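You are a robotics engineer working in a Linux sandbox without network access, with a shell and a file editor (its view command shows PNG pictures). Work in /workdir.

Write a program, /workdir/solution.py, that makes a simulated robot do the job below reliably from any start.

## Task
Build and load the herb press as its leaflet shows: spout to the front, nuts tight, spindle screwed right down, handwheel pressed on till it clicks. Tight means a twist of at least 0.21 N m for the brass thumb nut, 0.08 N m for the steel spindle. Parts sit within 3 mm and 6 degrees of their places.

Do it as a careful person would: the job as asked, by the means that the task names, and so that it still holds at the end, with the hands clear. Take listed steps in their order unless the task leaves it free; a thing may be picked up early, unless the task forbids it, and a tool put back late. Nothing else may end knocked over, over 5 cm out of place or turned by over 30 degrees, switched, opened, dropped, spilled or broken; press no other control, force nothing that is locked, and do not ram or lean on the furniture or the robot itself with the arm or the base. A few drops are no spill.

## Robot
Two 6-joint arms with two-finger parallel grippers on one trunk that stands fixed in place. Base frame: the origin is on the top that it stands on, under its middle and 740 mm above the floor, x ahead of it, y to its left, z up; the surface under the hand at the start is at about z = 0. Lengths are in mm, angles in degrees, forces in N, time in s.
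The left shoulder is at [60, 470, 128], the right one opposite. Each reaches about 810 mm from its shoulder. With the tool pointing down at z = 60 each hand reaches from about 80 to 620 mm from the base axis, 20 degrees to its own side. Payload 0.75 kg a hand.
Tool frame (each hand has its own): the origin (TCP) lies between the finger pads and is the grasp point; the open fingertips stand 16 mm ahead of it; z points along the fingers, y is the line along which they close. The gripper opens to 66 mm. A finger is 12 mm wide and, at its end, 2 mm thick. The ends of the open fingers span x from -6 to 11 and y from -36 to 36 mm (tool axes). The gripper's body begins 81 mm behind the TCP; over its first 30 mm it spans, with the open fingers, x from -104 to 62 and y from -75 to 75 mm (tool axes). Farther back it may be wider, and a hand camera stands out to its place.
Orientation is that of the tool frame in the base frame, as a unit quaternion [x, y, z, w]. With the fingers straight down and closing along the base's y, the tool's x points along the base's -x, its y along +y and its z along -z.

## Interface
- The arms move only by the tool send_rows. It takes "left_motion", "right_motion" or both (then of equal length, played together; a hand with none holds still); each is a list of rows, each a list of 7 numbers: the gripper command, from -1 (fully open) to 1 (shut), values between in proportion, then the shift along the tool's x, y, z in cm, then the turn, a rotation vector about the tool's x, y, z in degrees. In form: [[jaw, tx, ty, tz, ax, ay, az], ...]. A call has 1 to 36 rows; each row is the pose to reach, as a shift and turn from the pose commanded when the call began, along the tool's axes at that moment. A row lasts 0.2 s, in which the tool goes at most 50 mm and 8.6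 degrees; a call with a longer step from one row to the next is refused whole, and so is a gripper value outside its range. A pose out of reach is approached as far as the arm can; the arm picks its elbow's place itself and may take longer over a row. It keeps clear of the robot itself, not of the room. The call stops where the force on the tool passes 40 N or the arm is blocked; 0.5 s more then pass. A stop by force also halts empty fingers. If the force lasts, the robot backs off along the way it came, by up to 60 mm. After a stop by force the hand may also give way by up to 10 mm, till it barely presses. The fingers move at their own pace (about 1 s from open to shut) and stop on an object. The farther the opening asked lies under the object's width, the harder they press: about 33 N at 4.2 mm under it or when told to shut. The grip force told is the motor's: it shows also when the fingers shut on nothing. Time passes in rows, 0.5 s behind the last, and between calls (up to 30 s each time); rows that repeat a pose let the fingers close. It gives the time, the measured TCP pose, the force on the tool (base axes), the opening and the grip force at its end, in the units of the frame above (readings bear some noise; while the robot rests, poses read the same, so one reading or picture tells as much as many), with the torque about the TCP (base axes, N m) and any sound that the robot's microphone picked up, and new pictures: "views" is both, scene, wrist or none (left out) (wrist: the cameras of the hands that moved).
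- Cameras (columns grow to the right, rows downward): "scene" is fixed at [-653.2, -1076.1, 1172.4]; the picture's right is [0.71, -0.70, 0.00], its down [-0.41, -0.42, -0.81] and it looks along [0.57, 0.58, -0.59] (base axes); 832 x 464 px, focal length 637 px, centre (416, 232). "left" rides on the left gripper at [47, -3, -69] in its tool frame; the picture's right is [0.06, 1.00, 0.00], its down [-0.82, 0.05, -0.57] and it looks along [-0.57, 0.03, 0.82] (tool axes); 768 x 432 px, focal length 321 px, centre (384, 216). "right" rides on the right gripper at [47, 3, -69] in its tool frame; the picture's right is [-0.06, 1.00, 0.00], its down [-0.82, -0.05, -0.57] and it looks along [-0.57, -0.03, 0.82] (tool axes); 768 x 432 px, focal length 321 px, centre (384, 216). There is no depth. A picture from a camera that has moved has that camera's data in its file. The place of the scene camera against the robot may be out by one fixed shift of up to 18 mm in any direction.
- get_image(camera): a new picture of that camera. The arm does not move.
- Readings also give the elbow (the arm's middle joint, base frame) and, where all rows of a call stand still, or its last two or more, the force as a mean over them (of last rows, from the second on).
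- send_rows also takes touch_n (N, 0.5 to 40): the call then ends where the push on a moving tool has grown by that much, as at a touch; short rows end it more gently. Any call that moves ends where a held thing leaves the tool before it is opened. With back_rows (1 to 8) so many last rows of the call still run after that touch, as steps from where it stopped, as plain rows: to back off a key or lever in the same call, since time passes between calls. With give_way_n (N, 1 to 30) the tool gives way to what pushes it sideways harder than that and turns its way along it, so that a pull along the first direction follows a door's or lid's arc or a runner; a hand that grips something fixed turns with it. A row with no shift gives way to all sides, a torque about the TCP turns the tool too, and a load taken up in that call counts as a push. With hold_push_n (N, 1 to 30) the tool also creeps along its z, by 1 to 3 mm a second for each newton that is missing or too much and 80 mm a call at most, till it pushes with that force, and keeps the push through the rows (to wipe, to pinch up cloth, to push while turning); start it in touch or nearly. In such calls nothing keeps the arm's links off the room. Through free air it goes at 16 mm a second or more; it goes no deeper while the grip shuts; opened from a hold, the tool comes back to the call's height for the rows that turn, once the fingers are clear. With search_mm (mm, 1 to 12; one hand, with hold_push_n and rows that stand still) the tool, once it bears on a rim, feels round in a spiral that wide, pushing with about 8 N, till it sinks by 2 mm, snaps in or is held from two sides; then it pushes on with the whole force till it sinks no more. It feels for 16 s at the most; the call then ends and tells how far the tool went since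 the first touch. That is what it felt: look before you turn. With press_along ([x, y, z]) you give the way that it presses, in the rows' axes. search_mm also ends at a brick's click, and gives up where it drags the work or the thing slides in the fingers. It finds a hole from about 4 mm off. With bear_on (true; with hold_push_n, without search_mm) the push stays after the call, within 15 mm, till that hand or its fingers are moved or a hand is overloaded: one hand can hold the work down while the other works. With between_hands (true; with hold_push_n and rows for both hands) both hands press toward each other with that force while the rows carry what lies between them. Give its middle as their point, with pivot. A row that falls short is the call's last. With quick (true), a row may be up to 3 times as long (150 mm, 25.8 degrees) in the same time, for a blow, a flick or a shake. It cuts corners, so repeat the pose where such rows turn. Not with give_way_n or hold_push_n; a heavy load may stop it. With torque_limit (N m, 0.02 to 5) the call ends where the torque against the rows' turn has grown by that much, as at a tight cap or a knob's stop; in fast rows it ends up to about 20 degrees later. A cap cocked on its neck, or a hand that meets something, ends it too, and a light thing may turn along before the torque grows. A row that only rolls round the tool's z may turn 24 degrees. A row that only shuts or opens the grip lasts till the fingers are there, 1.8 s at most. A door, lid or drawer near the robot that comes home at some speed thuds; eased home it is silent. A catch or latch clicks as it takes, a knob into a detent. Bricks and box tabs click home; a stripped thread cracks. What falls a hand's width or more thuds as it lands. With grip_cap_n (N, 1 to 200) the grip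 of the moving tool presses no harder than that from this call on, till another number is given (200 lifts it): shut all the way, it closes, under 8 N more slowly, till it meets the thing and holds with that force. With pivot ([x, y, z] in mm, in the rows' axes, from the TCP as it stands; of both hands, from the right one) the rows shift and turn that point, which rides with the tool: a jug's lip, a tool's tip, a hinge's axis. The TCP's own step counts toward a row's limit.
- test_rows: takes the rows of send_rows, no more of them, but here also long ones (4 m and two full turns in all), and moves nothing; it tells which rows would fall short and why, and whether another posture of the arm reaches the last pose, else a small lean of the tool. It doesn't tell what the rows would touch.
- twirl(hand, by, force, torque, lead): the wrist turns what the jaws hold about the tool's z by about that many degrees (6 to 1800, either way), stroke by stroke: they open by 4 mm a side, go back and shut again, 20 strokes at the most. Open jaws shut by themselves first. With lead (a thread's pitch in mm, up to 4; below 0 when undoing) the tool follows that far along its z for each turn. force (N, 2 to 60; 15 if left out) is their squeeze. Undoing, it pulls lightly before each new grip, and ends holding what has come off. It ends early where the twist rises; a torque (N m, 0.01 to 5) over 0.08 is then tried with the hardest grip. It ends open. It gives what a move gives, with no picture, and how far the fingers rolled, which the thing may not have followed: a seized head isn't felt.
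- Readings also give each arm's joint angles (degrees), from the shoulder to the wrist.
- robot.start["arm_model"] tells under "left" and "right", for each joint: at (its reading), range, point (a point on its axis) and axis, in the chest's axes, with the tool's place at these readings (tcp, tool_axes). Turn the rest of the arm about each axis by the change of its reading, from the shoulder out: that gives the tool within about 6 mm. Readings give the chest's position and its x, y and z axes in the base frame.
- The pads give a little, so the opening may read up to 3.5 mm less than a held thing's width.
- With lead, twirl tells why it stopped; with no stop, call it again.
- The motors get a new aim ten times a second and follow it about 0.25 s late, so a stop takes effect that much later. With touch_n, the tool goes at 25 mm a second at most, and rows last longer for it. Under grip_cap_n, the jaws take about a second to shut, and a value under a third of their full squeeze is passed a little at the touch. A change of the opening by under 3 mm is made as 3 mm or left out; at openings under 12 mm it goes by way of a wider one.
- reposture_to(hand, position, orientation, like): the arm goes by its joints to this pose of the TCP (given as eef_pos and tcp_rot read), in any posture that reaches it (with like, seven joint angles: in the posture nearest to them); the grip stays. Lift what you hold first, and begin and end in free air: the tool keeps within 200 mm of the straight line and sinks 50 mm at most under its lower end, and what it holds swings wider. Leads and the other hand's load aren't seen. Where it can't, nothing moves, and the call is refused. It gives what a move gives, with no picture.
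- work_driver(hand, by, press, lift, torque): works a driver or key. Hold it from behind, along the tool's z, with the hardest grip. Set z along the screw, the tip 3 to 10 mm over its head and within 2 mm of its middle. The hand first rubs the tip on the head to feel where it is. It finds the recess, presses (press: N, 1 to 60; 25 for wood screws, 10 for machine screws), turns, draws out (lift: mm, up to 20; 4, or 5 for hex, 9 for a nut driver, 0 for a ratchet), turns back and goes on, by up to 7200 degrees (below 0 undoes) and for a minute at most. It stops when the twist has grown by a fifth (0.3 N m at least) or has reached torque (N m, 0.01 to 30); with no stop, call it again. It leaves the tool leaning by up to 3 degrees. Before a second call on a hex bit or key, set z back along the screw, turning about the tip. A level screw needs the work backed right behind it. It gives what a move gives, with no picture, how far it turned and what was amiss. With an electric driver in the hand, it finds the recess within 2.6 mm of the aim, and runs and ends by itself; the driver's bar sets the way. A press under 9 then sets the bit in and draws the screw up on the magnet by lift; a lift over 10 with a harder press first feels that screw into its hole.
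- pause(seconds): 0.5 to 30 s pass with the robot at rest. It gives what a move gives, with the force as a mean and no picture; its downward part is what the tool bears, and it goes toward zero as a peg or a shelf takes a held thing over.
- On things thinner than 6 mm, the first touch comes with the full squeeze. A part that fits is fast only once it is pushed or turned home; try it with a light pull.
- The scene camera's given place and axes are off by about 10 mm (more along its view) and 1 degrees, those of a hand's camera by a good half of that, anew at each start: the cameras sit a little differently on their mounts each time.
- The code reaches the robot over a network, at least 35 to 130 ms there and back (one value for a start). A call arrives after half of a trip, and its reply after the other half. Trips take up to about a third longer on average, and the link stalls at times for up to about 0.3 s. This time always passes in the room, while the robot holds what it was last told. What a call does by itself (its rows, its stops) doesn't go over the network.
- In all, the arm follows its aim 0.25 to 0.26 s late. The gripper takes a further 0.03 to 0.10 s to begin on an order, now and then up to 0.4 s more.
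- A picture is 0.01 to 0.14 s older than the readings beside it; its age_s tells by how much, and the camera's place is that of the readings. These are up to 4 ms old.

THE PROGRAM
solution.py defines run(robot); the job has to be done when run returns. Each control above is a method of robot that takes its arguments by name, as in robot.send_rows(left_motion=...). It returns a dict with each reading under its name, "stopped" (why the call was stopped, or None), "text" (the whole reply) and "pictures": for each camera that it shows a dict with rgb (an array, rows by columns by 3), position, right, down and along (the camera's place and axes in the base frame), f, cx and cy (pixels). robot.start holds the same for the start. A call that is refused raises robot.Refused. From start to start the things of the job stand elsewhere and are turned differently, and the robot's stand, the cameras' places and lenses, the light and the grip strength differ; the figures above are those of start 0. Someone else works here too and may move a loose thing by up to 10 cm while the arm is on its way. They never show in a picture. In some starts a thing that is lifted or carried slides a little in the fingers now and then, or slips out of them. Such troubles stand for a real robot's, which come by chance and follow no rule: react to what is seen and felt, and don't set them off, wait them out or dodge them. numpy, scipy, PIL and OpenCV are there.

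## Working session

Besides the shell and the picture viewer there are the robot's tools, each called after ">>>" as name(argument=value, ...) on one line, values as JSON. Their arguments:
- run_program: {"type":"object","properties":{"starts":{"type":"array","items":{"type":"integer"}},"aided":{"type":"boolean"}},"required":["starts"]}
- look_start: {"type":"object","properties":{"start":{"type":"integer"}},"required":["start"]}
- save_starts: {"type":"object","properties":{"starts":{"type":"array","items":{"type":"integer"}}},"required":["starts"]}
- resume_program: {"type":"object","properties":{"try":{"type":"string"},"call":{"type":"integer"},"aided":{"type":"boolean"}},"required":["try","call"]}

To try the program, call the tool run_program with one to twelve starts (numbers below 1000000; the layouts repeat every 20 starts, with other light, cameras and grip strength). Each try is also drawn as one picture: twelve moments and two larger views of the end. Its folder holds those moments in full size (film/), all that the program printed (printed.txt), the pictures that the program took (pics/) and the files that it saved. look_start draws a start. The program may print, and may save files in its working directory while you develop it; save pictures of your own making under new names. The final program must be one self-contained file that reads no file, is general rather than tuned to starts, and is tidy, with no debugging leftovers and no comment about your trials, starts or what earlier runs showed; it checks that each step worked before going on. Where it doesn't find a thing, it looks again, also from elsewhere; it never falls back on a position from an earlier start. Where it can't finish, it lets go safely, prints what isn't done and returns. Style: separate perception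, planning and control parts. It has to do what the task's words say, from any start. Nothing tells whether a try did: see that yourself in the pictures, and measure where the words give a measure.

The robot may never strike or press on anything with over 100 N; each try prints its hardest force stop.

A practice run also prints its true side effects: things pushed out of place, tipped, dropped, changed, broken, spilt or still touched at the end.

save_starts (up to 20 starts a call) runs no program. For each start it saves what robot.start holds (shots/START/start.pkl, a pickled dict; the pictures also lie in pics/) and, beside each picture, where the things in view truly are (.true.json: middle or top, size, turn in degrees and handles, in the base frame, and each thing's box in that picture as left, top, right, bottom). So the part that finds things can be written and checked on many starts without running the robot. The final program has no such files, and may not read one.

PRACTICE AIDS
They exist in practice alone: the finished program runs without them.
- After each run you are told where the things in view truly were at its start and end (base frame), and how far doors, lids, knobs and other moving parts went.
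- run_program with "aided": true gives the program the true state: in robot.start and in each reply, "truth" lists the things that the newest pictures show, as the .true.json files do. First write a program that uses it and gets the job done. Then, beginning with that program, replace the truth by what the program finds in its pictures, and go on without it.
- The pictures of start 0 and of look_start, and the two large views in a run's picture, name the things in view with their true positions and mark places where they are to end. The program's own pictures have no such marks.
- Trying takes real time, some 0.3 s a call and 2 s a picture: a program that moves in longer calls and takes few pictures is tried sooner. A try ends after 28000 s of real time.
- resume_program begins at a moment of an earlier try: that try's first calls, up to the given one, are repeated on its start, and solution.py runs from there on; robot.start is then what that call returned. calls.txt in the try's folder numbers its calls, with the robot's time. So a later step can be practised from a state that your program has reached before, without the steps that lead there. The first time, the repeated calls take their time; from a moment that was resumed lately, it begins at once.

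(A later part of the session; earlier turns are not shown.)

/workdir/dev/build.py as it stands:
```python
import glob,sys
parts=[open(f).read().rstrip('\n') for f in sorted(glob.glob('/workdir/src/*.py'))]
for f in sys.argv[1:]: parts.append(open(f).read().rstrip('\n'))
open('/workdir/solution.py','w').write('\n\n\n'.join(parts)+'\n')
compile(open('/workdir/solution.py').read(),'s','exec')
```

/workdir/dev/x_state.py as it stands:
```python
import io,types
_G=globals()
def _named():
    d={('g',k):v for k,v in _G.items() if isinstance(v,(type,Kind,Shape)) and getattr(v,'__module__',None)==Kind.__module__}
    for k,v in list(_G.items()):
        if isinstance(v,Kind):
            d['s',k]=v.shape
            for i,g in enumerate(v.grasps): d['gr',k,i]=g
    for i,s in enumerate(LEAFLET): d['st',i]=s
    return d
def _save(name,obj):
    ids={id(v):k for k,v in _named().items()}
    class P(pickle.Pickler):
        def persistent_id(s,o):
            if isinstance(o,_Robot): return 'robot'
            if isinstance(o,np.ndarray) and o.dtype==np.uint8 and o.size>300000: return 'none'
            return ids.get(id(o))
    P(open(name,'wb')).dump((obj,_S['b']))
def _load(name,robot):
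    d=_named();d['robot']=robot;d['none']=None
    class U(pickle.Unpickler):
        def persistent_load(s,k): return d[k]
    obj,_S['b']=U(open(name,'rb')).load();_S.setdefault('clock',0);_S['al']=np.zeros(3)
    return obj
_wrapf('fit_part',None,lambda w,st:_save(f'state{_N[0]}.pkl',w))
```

View /workdir/pics/a.png

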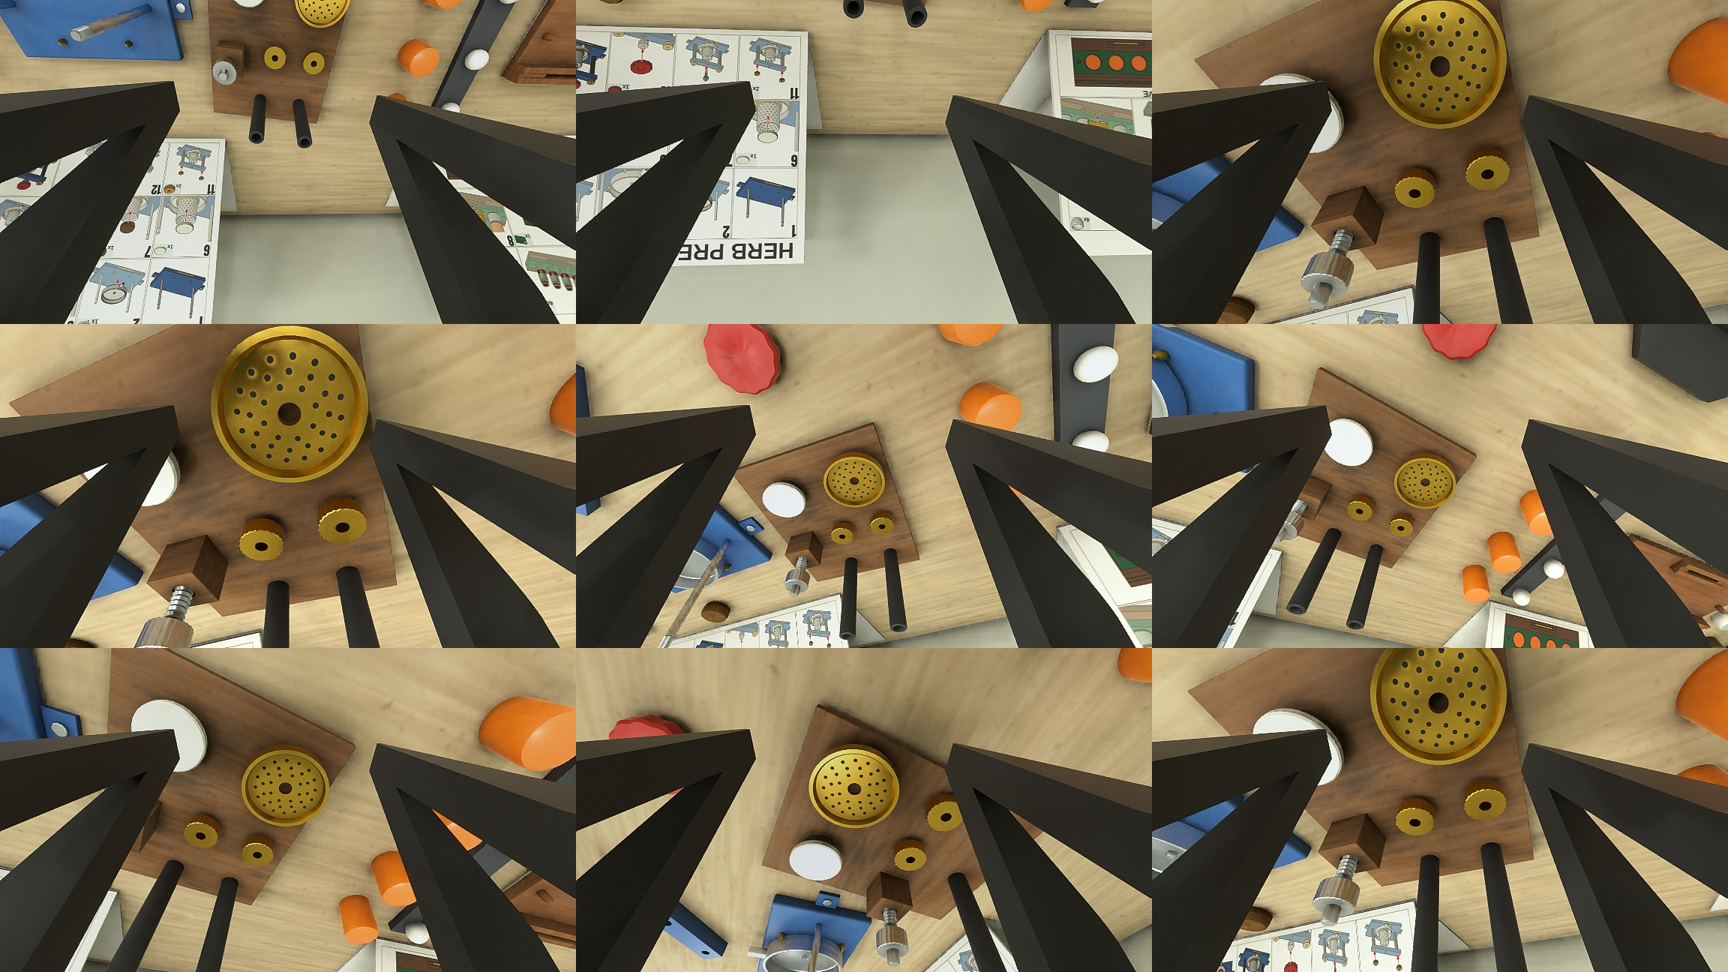

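```bash
cd /workdir && ls runs/066_start51005/pics | grep png | tail -45 | tr '\n' ' '; python3 - <<'E'
from PIL import Image
import glob
names=sorted(glob.glob('runs/066_start51005/pics/*_left.png'))[11:]
names=names[4::5][:16]
print(names)
im=Image.new('RGB',(768*4,432*4))
for i,n in enumerate(names):
    im.paste(Image.open(n),((i%4)*768,(i//4)*432))
im.resize((1728,972)).save('pics/a.png')
E
sed -n 1779,2032p solution.py; cat dev/x_log.py; cat dev/tr.sh
```

```text
172_left.png 175_left.png 177_left.png 186_left.png 189_left.png 191_left.png 193_left.png 196_left.png 198_left.png 209_left.png 211_left.png 213_left.png 215_left.png 218_left.png 220_left.png 233_left.png 235_left.png 237_left.png 239_left.png 242_left.png 244_left.png 253_left.png 255_left.png 258_left.png 260_left.png 262_left.png 264_left.png 274_left.png 276_left.png 278_left.png 280_left.png 283_left.png 285_left.png 294_left.png 296_left.png 298_left.png 301_left.png 303_left.png 305_left.png 314_left.png 317_left.png 319_left.png 321_left.png 323_left.png 325_left.png ['runs/066_start51005/pics/107_left.png', 'runs/066_start51005/pics/127_left.png', 'runs/066_start51005/pics/146_left.png', 'runs/066_start51005/pics/165_left.png', 'runs/066_start51005/pics/177_left.png', 'runs/066_start51005/pics/196_left.png', 'runs/066_start51005/pics/215_left.png', 'runs/066_start51005/pics/237_left.png', 'runs/066_start51005/pics/255_left.png', 'runs/066_start51005/pics/274_left.png', 'runs/066_start51005/pics/285_left.png', 'runs/066_start51005/pics/303_left.png', 'runs/066_start51005/pics/321_left.png']
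# Control: moving a soft arm with friction in its joints
# ======================================================================================

class Arm:
    """One arm. Poses given to it and told by it are true ones, in the frame of the table."""

    ROW_SHIFT, ROW_TURN, ROWS = 48.0, 8.3 * DEG, 20
    SHOULDER = np.eye(6)[1]
    STIFFNESS = np.array([5, 5, 6.5, 1, 1, 0.22]) * 1000 / DEG
    SHAKE = np.array([0.2, 0, 0.42, 0.3, 0.5, 0.35]) * DEG

    def __init__(self, robot, side):
        self.robot, self.side = robot, side
        start = robot.start
        self.linkage = Linkage(np.add(start["chest position"], start["arm_model"][side]["point"][1]))
        self.camera = Camera(side, self.linkage)
        self.calibration = self.camera.calibration
        self.jaw, self.clicks = -1.0, 0
        self.lead_trim = {True: np.zeros(6), False: np.zeros(6)}
        self._read(start)
        self._guess_aim()

    # ---- readings

    def _read(self, reply):
        self.reply = reply
        angles = np.delete(reply[f"{self.side}_joint angles"], 2) * DEG
        q = angles * ([-1, 1, 1, -1, 1, -1] if self.side == "left" else 1)
        pose = frame(reply[f"{self.side}_eef_pos"], Rotation.from_quat(reply[f"{self.side}_tcp_rot"]).as_matrix())
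        weights = np.r_[np.full(3, 1 / 0.08), np.full(3, 1 / (0.06 * DEG))]
        slope = np.vstack([self.linkage.jacobian(q) * weights[:, None], np.eye(6) / (0.035 * DEG)])
        miss = np.r_[twist_between(self.linkage.forward(q), pose) * weights, np.zeros(6)]
        self.q = q + np.linalg.lstsq(slope, miss, rcond=None)[0]
        self.gap = float(reply[f"{self.side}_finger_gap"])

    def _play(self, rows, **options):
        """Plays rows; tells whether they ran to their end."""
        try:
            self._read(self.robot.send_rows(**{f"{self.side}_motion": rows}, **options))
        except self.robot.Refused as refusal:
            raise Trouble(f"a move was refused: {refusal}") from None
        self.steady, self.aim_age = False, self.aim_age + 1
        self.clicks += "click" in self.heard or "snap" in self.heard
        return not self.reply["stopped"] and "short by" not in self.heard

    @property
    def pose(self):
        return self.calibration.pose(self.q)

    @property
    def heard(self):
        return self.reply["text"].lower()

    def look(self):
        return Shot(self.robot.get_image(camera=self.side)["pictures"][self.side], self.camera, self.q, self.gap)

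    # ---- the motors' aim

    def _lead(self, q, rising):
        """How far the aim has to be ahead of a joint to keep it turning against weight and friction."""
        load = np.hypot(*(self.linkage.forward(q)[:2, 3] - self.linkage.shoulder[:2])) / 490
        sag = np.array([0, 1.15 * load, 0.45, 0, 0, 0])
        friction = np.array([0.11, 0.4 + 0.45 * load, 0.35, 0.14, 0.2, 0.15])
        trim = np.where(rising, self.lead_trim[True], self.lead_trim[False])
        return (np.where(rising, friction, -friction) - sag) * DEG + trim

    def _middle(self, q):
        """The aim at which the joints rest at q with no load on their friction."""
        return q + (self._lead(q, True) + self._lead(q, False)) / 2

    def _trim(self, rising, short):
        """Learns from joints that fell short; in an outstretched arm, elbow and wrist scatter too much to tell."""
        trust = min(2 * np.sin((self.q[2] - Linkage.CRANK) / 2), 1) ** 2
        short = np.clip(short, -0.4 * DEG, 0.4 * DEG) * [1, 1, trust, 1, trust, 1]
        self.lead_trim[rising] = np.clip(self.lead_trim[rising] + short, -DEG, DEG)

    def _guess_aim(self):
        self.aim, self.aim_age, self.steady = self._middle(self.q), np.inf, False

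    def renew_aim(self, age=np.inf):
        """Gives the motors an aim that is known again, if a call ended early or so many calls have been made since.

        Rows are relative, so that their small errors add up.
        """
        if self.aim_age >= age:
            pose = self.linkage.forward(self.aim)
            try:
                self._read(self.robot.reposture_to(
                    hand=self.side, position=pose[:3, 3].tolist(),
                    orientation=Rotation.from_matrix(pose[:3, :3]).as_quat().tolist(),
                    like=self.reply[f"{self.side}_joint angles"]))
                self.aim_age = 0
            except self.robot.Refused:
                pass

    def _steps(self, start, end, pace=1.0):
        """The postures from start to end that are a row's length apart."""
        for count in itertools.count(1):
            path = np.linspace(start, end, count + 1)
            poses = [self.linkage.forward(q) for q in path]
            twists = np.array([twist_between(a, b) for a, b in zip(poses, poses[1:])])
            if (np.linalg.norm(twists[:, :3], axis=1).max() < pace * self.ROW_SHIFT
                    and np.linalg.norm(twists[:, 3:], axis=1).max() < pace * self.ROW_TURN
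                    and np.abs(path[1] - path[0]).max() < 14 * DEG):
                return list(path[1:])

    def send(self, aims, **options):
        """Sends the motors along these aims; tells whether they were all played."""
        aims = [q for a, b in zip([self.aim, *aims], aims) for q in self._steps(a, b)]
        for first in range(0, len(aims), self.ROWS):
            origin, rows = inverse(self.linkage.forward(self.aim)), []
            for aim in aims[first:first + self.ROWS]:
                step = origin @ self.linkage.forward(aim)
                rows.append([self.jaw, *(step[:3, 3] / 10).tolist(), *(rot_log(step[:3, :3]) / DEG).tolist()])
            played, self.aim = self._play(rows, **options), aim
            astray = np.linalg.norm(twist_between(self.linkage.forward(aim), self.linkage.forward(self.q))[:3])
            if not played or astray > 45 or np.abs(aim - self.q)[3::2].max() > 15 * DEG:
                self._guess_aim()
                return False
        return True

    def follow(self, path, learn=0.5, rest=1, **options):
        """Takes the joints through these readings, with the aim leading each by its friction."""
        aims, aim, last = [], self.aim, self.q
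        moved, rising = np.zeros(6, bool), np.zeros(6, bool)
        for q in path:
            turning = np.abs(q - last) > 0.015 * DEG
            rising, moved = np.where(turning, q > last, rising), moved | turning
            aim, last = np.where(turning, q + self._lead(q, rising), aim), np.where(turning, q, last)
            aims.append(aim)
        if not self.send(aims + [aim] * rest, **options):
            return False
        for way in (True, False):
            self._trim(way, learn * (last - self.q) * (moved & (rising == way)))
        return True

    # ---- moves

    def swing(self, postures, pace=0.9):
        """Moves through free air, joint by joint, from posture to posture."""
        self.renew_aim(12)
        return self.follow([q for a, b in zip([self.q, *postures], postures) for q in self._steps(a, b, pace)], 0.3)

    def glide(self, pose, step=20.0, learn=0.3, **options):
        """Moves the tool along a straight line."""
        start, twist = self.pose, twist_between(self.pose, pose)
        count = int(max(np.linalg.norm(twist[:3]) / step, np.linalg.norm(twist[3:]) / (5 * DEG))) + 1
        poses = [displaced(start, twist * (k + 1) / count) for k in range(count)]
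        return self.follow([self.calibration.posture(p) for p in poses], learn, **options)

    def _nodded(self, q, point, z):
        """The posture q with the shoulder turned so that a point that rides with the tool is at a height."""
        for _ in range(2):
            here = carry(self.calibration.pose(q), point)
            q = q + self.SHOULDER * (z - here[2]) / self.linkage.jacobian(q, here)[2, 1]
        return q

    def height(self, point):
        return carry(self.pose, point)[2]

    def _near(self, pose, point, across, turn):
        """Whether the shoulder alone would bring the tool to a pose, within so many mm and degrees."""
        goal = carry(pose, point)
        there = self.calibration.pose(self._nodded(self.q, point, goal[2]))
        return (np.linalg.norm(carry(there, point) - goal) < across
                and np.linalg.norm(twist_between(there, pose)[3:]) < turn * DEG)

    def align(self, pose, point, hover, across=0.5, turn=0.6, tries=7):
        """Hovers so that the shoulder alone can bring the tool down to a pose.

        A fading shake leaves the other joints in the middle of their friction, where they stay put on the
        way down. across bounds the error, in mm, of a point that rides with the tool, turn the tool's in degrees.
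        """
        pose = self.calibration.reachable(pose, point)
        waiting = self._nodded(self.calibration.joints(pose), point, carry(pose, point)[2] + hover)
        if np.linalg.norm(twist_between(self.pose, self.calibration.pose(waiting))[:3]) > 4:
            self.glide(self.calibration.pose(waiting), step=8)
        for _ in range(tries):
            if (self.steady or across > 1) and self._near(pose, point, across, turn):
                return True
            if not -0.35 * DEG < self.q[1] - waiting[1] < 0.15 * DEG:
                self.follow([np.where(self.SHOULDER, waiting, self.q)], rest=0)
            middle = self._middle(np.where(self.SHOULDER, self.q, waiting))
            self.steady = self.send([middle + swing * self.SHAKE for swing in (-1.5, 1.2, -0.9, 0.65, -0.4, 0.2, 0)])
            for way in (True, False):
                self._trim(way, 0.55 * (waiting - self.q) * (1 - self.SHOULDER))
        return self._near(pose, point, across, turn)

    def creep(self, place):
        """How far the elbow lets the tool drift while it dips to a place."""
        away = place - self.linkage.shoulder
        return 0.005 * away[2] * unit(away * [1, 1, 0])

    def dip(self, point, z, within=0.5, press=5.0):
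        """Lowers a point to a height by the shoulder alone; gives how far above it the point stays.

        The motor's aim goes no more than press mm beyond where the arm should come free.
        """
        start = self.height(point)
        if start > z + within:
            raised = np.clip(300 * (self.aim - self._middle(self.q))[2] - 1.5, 0, 6)
            drops = stations(0, max(start - z - 1.5 - raised, 0.3), 2.5)[1:]
            self.follow([self._nodded(self.q, point, start - drop) for drop in drops], learn=0)
        for _ in range(8):
            above = self.height(point) - z
            more = min(above, 2.0, press)
            if above <= within or more < 0.3 or self.thrust > 14:
                break
            press -= more
            self.send([self.aim + self._nodded(self.q, point, self.height(point) - more) - self.q])
        return self.height(point) - z

    def hoist(self, point, z):
        """Raises a point by the shoulder alone, if it is below a height."""
        if self.height(point) < z:
            self.follow([self._nodded(self.q, point, z)], learn=0)
        for _ in range(6):
            if self.height(point) < z:
                self.send([self.aim + self._nodded(self.q, point, self.height(point) + 2) - self.q])

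    def set_gap(self, gap, **options):
        """Opens or shuts the fingers while the arm stands still."""
        self.jaw = float(np.clip(1 - 2 * gap / FULL_GAP, -1, 1))
        self.send([self.aim] * 2, **options)

    def roll(self, angle, pace, sink=0.0, **options):
        """Works the fingers, then turns the last joint to an angle, at so many degrees a row, while sinking.

        Tells whether the joint got there.
        """
        turn = angle - self.q[5]
        shares = np.linspace(0, 1, int(abs(turn) / (pace * DEG)) + 2)
        rows = [[self.jaw, 0, 0, share * sink / 10, 0, 0, share * turn / DEG] for share in shares]
        played = self._play(rows, **options)
        self.aim = self.linkage.solve(self.linkage.forward(self.aim) @ frame(sink * UP, rot_z(turn)))
        if not played:
            self._guess_aim()
        return played and abs(angle - self.q[5]) < 4 * DEG

    @property
    def twist(self):
        """The torque with which the hand turns what it holds."""
        return -np.dot(self.reply[f"{self.side}_moment"], self.pose[:3, 2])

    @property
    def thrust(self):
        """The force with which the hand presses down."""
        return self.reply[f"{self.side}_force"][2]

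    def push(self, force):
        """Winds the motors' aim on so that the tool, which bears on something, presses down by so much harder."""
        self.send([self.aim - force * self.linkage.jacobian(self.q)[2] / self.STIFFNESS] * 2)


import pickle,time,traceback
_run=run
def yaw_of(pose): return np.arctan2(pose[1, 0], pose[0, 0])
_L=open('trace.txt','w',buffering=1);_N=[0];_S={}
def _say(*a,**k): print(*a,file=_L,**k)
def _f(a,n=1): return '['+' '.join(f'{x:.{n}f}' for x in np.ravel(a))+']'
def _ps(P): return _f(P[:3,3]-_S.get('b',0))+_f(np.r_[P[0,2],P[1,2],yaw_of(P)]/DEG)
class _Robot:
    def __init__(s,r): s._r=r;s.start=r.start;s.Refused=r.Refused
    def __getattr__(s,n):
        f=getattr(s._r,n)
        def g(**k):
            _N[0]+=1;r=f(**k);_S['clock']=r.get('clock') or _S.get('clock')
            if 'truth' in r and n=='get_image':_S['truth']=r['truth']
            t=r['text']
            if n in('twirl',) or r.get('stopped') or 'short by' in t or any(w in t.lower() for w in('click','snap','thud','crack','sound','heard')):
                _say(f'   #{_N[0]} {n}',{a:b for a,b in k.items() if 'motion' not in a},'STOP' if r.get('stopped') else '',' | '.join(l for l in t.split('\n') if not l.startswith(('left_','right_','chest','clock')) and 'joints allow' not in l)[:700])
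            return r
        return g
def _wrap(cls,name,after,before=None):
    f=getattr(cls,name)
    def g(*a,**k):
        if before: before(*a,**k)
        r=f(*a,**k)
        if after: after(r,*a,**k)
        return r
    setattr(cls,name,g)
def _wrapf(name,after,before=None):
    f=globals()[name]
    def g(*a,**k):
        if before: before(*a,**k)
        r=f(*a,**k)
        if after: after(r,*a,**k)
        return r
    globals()[name]=g
_P=[];_fits=[]
def _tr(th):
    T=[t for t in _S.get('truth',[]) if t['name'].split()[-1]==th.kind.name.split()[-1]]
    if not T: return ''
    c=th.middle-(th.pose[:3,0]*10.5 if th.kind is PAN else 0);t=min(T,key=lambda t:np.linalg.norm(c-t['centre']))
    b=_S['b'];B=np.array([350,round(b[1]/50)*50,0])
    return f" err{_f(c-b-(t['centre']-B))} true{_f(t['centre']-B,0)} tilt {t['tilt']}"+('' if th.kind.round else f" yaw {t['yaw']}")
def _looked(r,arm):
    r.id=len(_P);_P.append(dict(n=_N[0],side=arm.side,q=r.q,gap=r.gap,f=r.focal,jpg=cv2.imencode('.jpg',r.rgb[:,:,::-1],[1,97,cv2.IMWRITE_JPEG_SAMPLING_FACTOR,cv2.IMWRITE_JPEG_SAMPLING_FACTOR_444])[1],shot=r,truth=_S.get('truth')))
    if len(_P)>44:
        _keep(_P[-4])
def _keep(p):
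    s=p.pop('shot',None)
    if s is not None: p.update(tool=s.tool,mount=s.camera.mount,wood=s.camera.wood)
def _scene(r,*a):
    _S['b']=r.base[:3,3].copy();_S['scene']=r;_say('base',_f(r.base[:3,3]),_f(yaw_of(r.base)/DEG))
    pickle.dump((r.base,[(t.kind.name,t.pose) for t in r.things],r.table.__dict__),open('scene.pkl','wb'))
    for t in r.things:_say('  ',t.kind.name,_ps(t.pose),'None' if t.lost else '')
def _note(shot):
    if 'scene' in _S and hasattr(shot,'id'):_P[shot.id]['things']=[(t.kind.name,t.pose.copy()) for t in _S['scene'].things]
def _sc():
    s=' '.join(f'{f.score:.2f}/{f.count}' for f in _fits[-3:]);_fits.clear();return s
_wrap(Arm,'look',_looked);_wrapf('first_scene',_scene);_wrapf('fit_bodies',lambda r,*a,**k:_fits.append(r))
_wrap(Scene,'sight',lambda r,s,shot:(_note(shot),_say(f'  #{_N[0]} pic{shot.id}',_sc(),_f(twist_between(_S['t0'],shot.tool)[:3]) if r else '',end='')),lambda s,shot:(_S.update(t0=shot.tool),_fits.clear()))
_wrap(Scene,'locate',lambda r,s,shot,th,*a,**k:_say('     locate',th.kind.name,_sc(),None if r is None else _ps(r)+_tr(Thing(th.kind,r))))
_wrap(Hold,'measure',lambda r,h,shot:(_note(shot),_say('     hold',r,_sc(),_f(twist_between(inverse(h.grasp.pose),h.grip)*[1,1,1,57,57,57]),_ps(h.thing.pose),_tr(h.thing))))
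_wrap(Hold,'seems_to_have_slid',lambda r,h,shot:(_note(shot),_say('     slid?',r,_sc(),_tr(Thing(h.thing.kind,shot.tool@h.grip)))))
_wrap(Worker,'pick',lambda r,w,th,m:_say(f'  #{_N[0]} gripped gap {m.arm.gap}',m.arm.reply[m.arm.side+'_grip_force'],_f(twist_between(inverse(w.hold.grasp.pose),w.hold.grip)*[1,1,1,57,57,57])),lambda w,th,m:_say(f'#{_N[0]} t={_S.get("clock")} PICK',th.kind.name,m.arm.side,round(m.grasp.lean/DEG),m.final,_ps(th.pose)))
def _al(r,arm,pose,point,*a,**k):
    now=arm.calibration.pose(arm._nodded(arm.q,point,carry(pose,point)[2]));_S['al']=carry(pose,point)
    _say(f'  #{_N[0]} align',r,'off',_f(np.r_[carry(now,point)-carry(pose,point),twist_between(pose,now)[3:]/DEG]),f'h{arm.height(point)-carry(pose,point)[2]:.1f}',_f(arm.q/DEG,0) if k.get('tries',8)==3 or a[1:2]==(2.0,) else '')
_wrap(Arm,'align',_al)
_wrap(Arm,'dip',lambda r,arm,point,z,*a,**k:_say(f'  #{_N[0]} dip to {z:.1f} short {r:.1f} xy',_f((carry(arm.pose,point)-_S['al'])[:2]),'F',arm.reply[arm.side+'_force']))
_A=[]
_wrap(Arm,'send',lambda r,arm,aims,**k:_A.append((_N[0],arm.side,_S['pre'],np.array(aims),arm.q.copy(),r)),lambda arm,aims,**k:_S.update(pre=(arm.aim.copy(),arm.q.copy())))
_wrap(Arm,'push',lambda r,arm,*a,**k:_say(f'     #{_N[0]} push',_ps(arm.pose),'F',arm.reply[arm.side+'_force']))
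_wrap(Arm,'roll',lambda r,arm,a,pace,*b,**k:_say(f' {arm.q[5]/DEG:.0f}:{arm.twist:.2f}',end='') if pace<5 else pace<20 and _say(f'  #{_N[0]} stroke',r,f'{arm.q[5]/DEG:.0f} {arm.twist:.2f} gap {arm.gap}',_f(arm.pose[:3,3]-_S['b']),'F',arm.reply[arm.side+'_force']))
_wrapf('find_stray',lambda r,sh,th,*a:_say('  find',len(sh),round(r[0],2),_ps(r[1]),round(tilt_of(r[1])/DEG),_tr(Thing(th.kind,r[1]))))
_wrapf('fit_part',None,lambda w,st:_say(f'==== #{_N[0]} t={_S.get("clock")}',st.kind.name))
def _inside(r,s,shot,th):
    p=Tube(16,th.kind.face,th.kind.face+.1).surface(3)+th.pose[:3,3];p=p[shot.sees(p,s.blockers(shot,th.middle,th))];t=shot.tones(p) if len(p) else np.zeros((1,3))
    _say('     inside',r,len(p),_f(np.median(t,0),2),_f([likeness(t,(*k[:2],(-9,9))).mean() for k in(YELLOW,DIM_BROWN,WHITE)],2),_tr(th))
_wrap(Scene,'shows_inside',_inside)
_wrap(Worker,'screw',lambda r,w,th,*a:_say(),lambda w,th,*a:_say(f'#{_N[0]} SCREW'))
_wrap(Worker,'_tighten',lambda r,*a:_say(' tight',r>a[2]))
_wrap(Worker,'check_place',lambda r,w,th,p:_say('     CHECKED',_f(th.top-Thing(th.kind,p).top),_tr(th)))
_ti=Trouble.__init__
def _tinit(s,*a): _ti(s,*a);_say(f'  #{_N[0]} TROUBLE',*a)
Trouble.__init__=_tinit
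def run(robot):
    t0=time.time()
    try: _run(_Robot(robot))
    except Exception: _say(traceback.format_exc());print(traceback.format_exc().split(chr(10))[-2])
    for p in _P:_keep(p)
    pickle.dump(_A,open('aims.pkl','wb'))
    pickle.dump((_P,_S['scene'].base if 'scene' in _S else None),open('log.pkl','wb'));_say('end',_N[0],_S['clock'],round(time.time()-t0),round(time.process_time()))
_wrap(Planner,'release_pose',lambda r,s,h,g:r[2,3]>g[2,3] and _say('     raised',round(r[2,3]-g[2,3],1)))
_wrap(Worker,'let_go',lambda r,w,arm:_say('     let go gap',arm.gap))
_wrap(Arm,'hoist',lambda r,arm,p,z:_S['h0']<z and _say(f'  #{_N[0]} hoist {_S["h0"]-z:.1f} -> {arm.height(p)-z:.1f}'),lambda arm,p,z:_S.update(h0=arm.height(p)))
#!/bin/bash
# tr.sh RUN FROMPATTERN : short trace
awk -v pat="$2" '$0~pat{p=1} p' /workdir/runs/$1/trace.txt | grep -vE "align True" | sed -E "s/ +/ /g; s/pic[0-9]+ [0-9.]+\/[0-9]+( \[[^]]*\])?//; s/; the commanded pose is now the measured one//; s/\[0.0 0.0 /[0 0 /" | cut -c1-${3:-170}
```

View /workdir/pics/a.png

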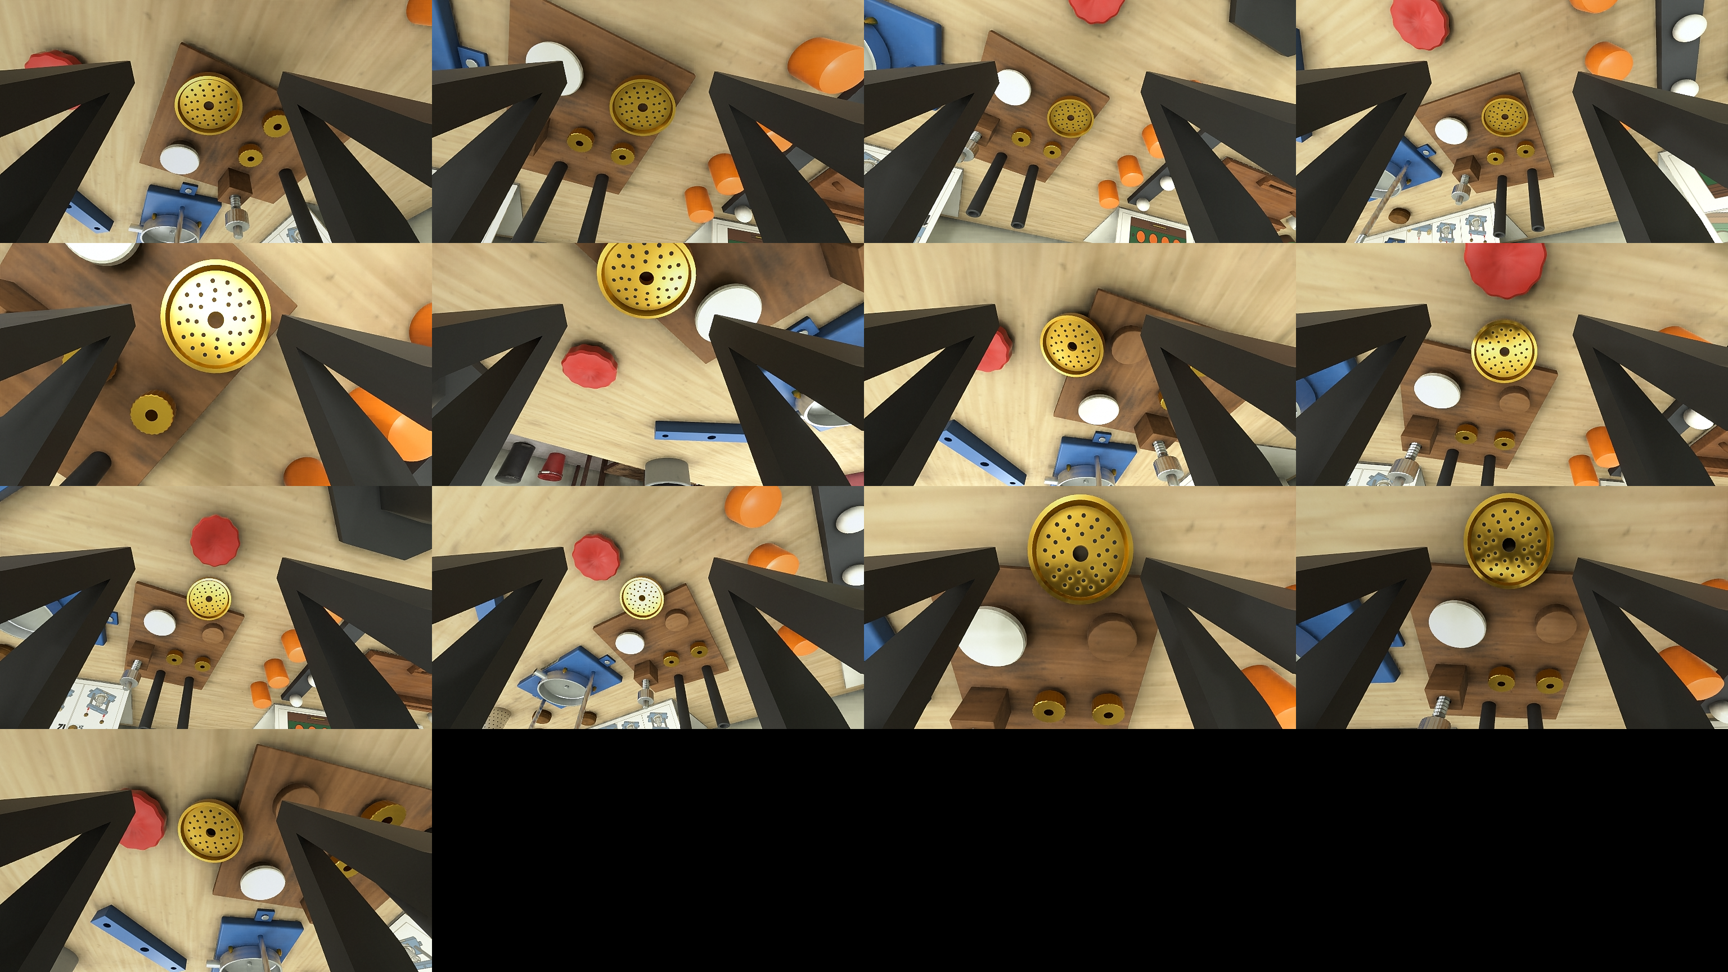

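```bash
cd /workdir && python3 dev/build.py dev/x_log.py dev/x_state.py
```

```text
(no output)
```

>>> run_program(starts=[51005], aided=true)

```text
start 51005: the program ran to its end; ended at 231 s after 130 calls; force stops 0; side effects: none; picture: runs/067_start51005/film.png
truly, at the start (base frame, mm): drip pan middle [199.0, -193.0, 10.0], turned -20.0 degrees; brass sieve middle [331.0, 315.0, 27.0], turned -96.0 degrees; perforated cylinder middle [342.0, -210.0, 30.0], turned -147.0 degrees; herb bag middle [482.0, -35.0, 10.0], turned 118.0 degrees; white divider middle [322.0, 236.0, 25.0], turned -96.0 degrees; herb bag middle [408.0, -123.0, 10.0], turned 23.0 degrees; steel ram middle [472.0, -229.0, 15.0], turned -92.0 degrees; black pillar middle [467.0, 300.0, 59.0], turned -96.0 degrees; black pillar middle [461.0, 243.0, 59.0], turned -96.0 degrees; blue crossbeam middle [182.0, 73.0, 9.0], turned 126.0 degrees; brass thumb nut middle [403.0, 314.0, 18.0], turned -96.0 degrees; brass thumb nut middle [398.0, 264.0, 18.0], turned -96.0 degrees; steel spindle middle [400.0, 210.0, 47.0], turned -96.0 degrees; red handwheel middle [197.0, 285.0, 9.0], turned 57.0 degrees; wooden parts board middle [388.0, 263.0, 20.0], turned -96.0 degrees; green sprayer middle [280.0, -405.0, 46.0], turned -59.0 degrees
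truly, at the end (base frame, mm): drip pan middle [338.0, 50.0, 24.0], turned -90.0 degrees; brass sieve middle [332.0, 321.0, 27.0], turned -100.0 degrees; perforated cylinder middle [342.0, -210.0, 30.0], turned -147.0 degrees; herb bag middle [482.0, -35.0, 10.0], turned 118.0 degrees; white divider middle [322.0, 236.0, 25.0], turned -96.0 degrees; herb bag middle [408.0, -123.0, 10.0], turned 23.0 degrees; steel ram middle [472.0, -229.0, 15.0], turned -92.0 degrees; black pillar middle [467.0, 300.0, 59.0], turned -96.0 degrees; black pillar middle [461.0, 243.0, 59.0], turned -96.0 degrees; blue crossbeam middle [182.0, 73.0, 9.0], turned 126.0 degrees; brass thumb nut middle [403.0, 314.0, 18.0], turned -96.0 degrees; brass thumb nut middle [398.0, 264.0, 18.0], turned -96.0 degrees; steel spindle middle [400.0, 210.0, 47.0], turned -96.0 degrees; red handwheel middle [197.0, 285.0, 9.0], turned 57.0 degrees; green sprayer middle [280.0, -455.0, 46.0], turned -28.0 degrees; green sprayer middle [230.0, -455.0, 46.0], turned 65.0 degrees
Trying again: the sieve was missed by the fingers.
Trying again: the sieve was missed by the fingers.
Trying again: the sieve was missed by the fingers.
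Trying again: no way was found to bring the sieve to its place.
Trying again: no way was found to bring the sieve to its place.
Trying again: no way was found to bring the sieve to its place.
Trying again: no way was found to bring the sieve to its place.
Trying again: no way was found to bring the sieve to its place.
Trying again: no way was found to bring the sieve to its place.
Trying again: no way was found to bring the sieve to its place.
Trying again: no way was found to bring the sieve to its place.
Stopped: no way was found to bring the sieve to its place. Not done: sieve, cylinder, herb bag, divider, herb bag, ram, pillar, pillar, crossbeam, thumb nut, thumb nut, spindle, handwheel.
```

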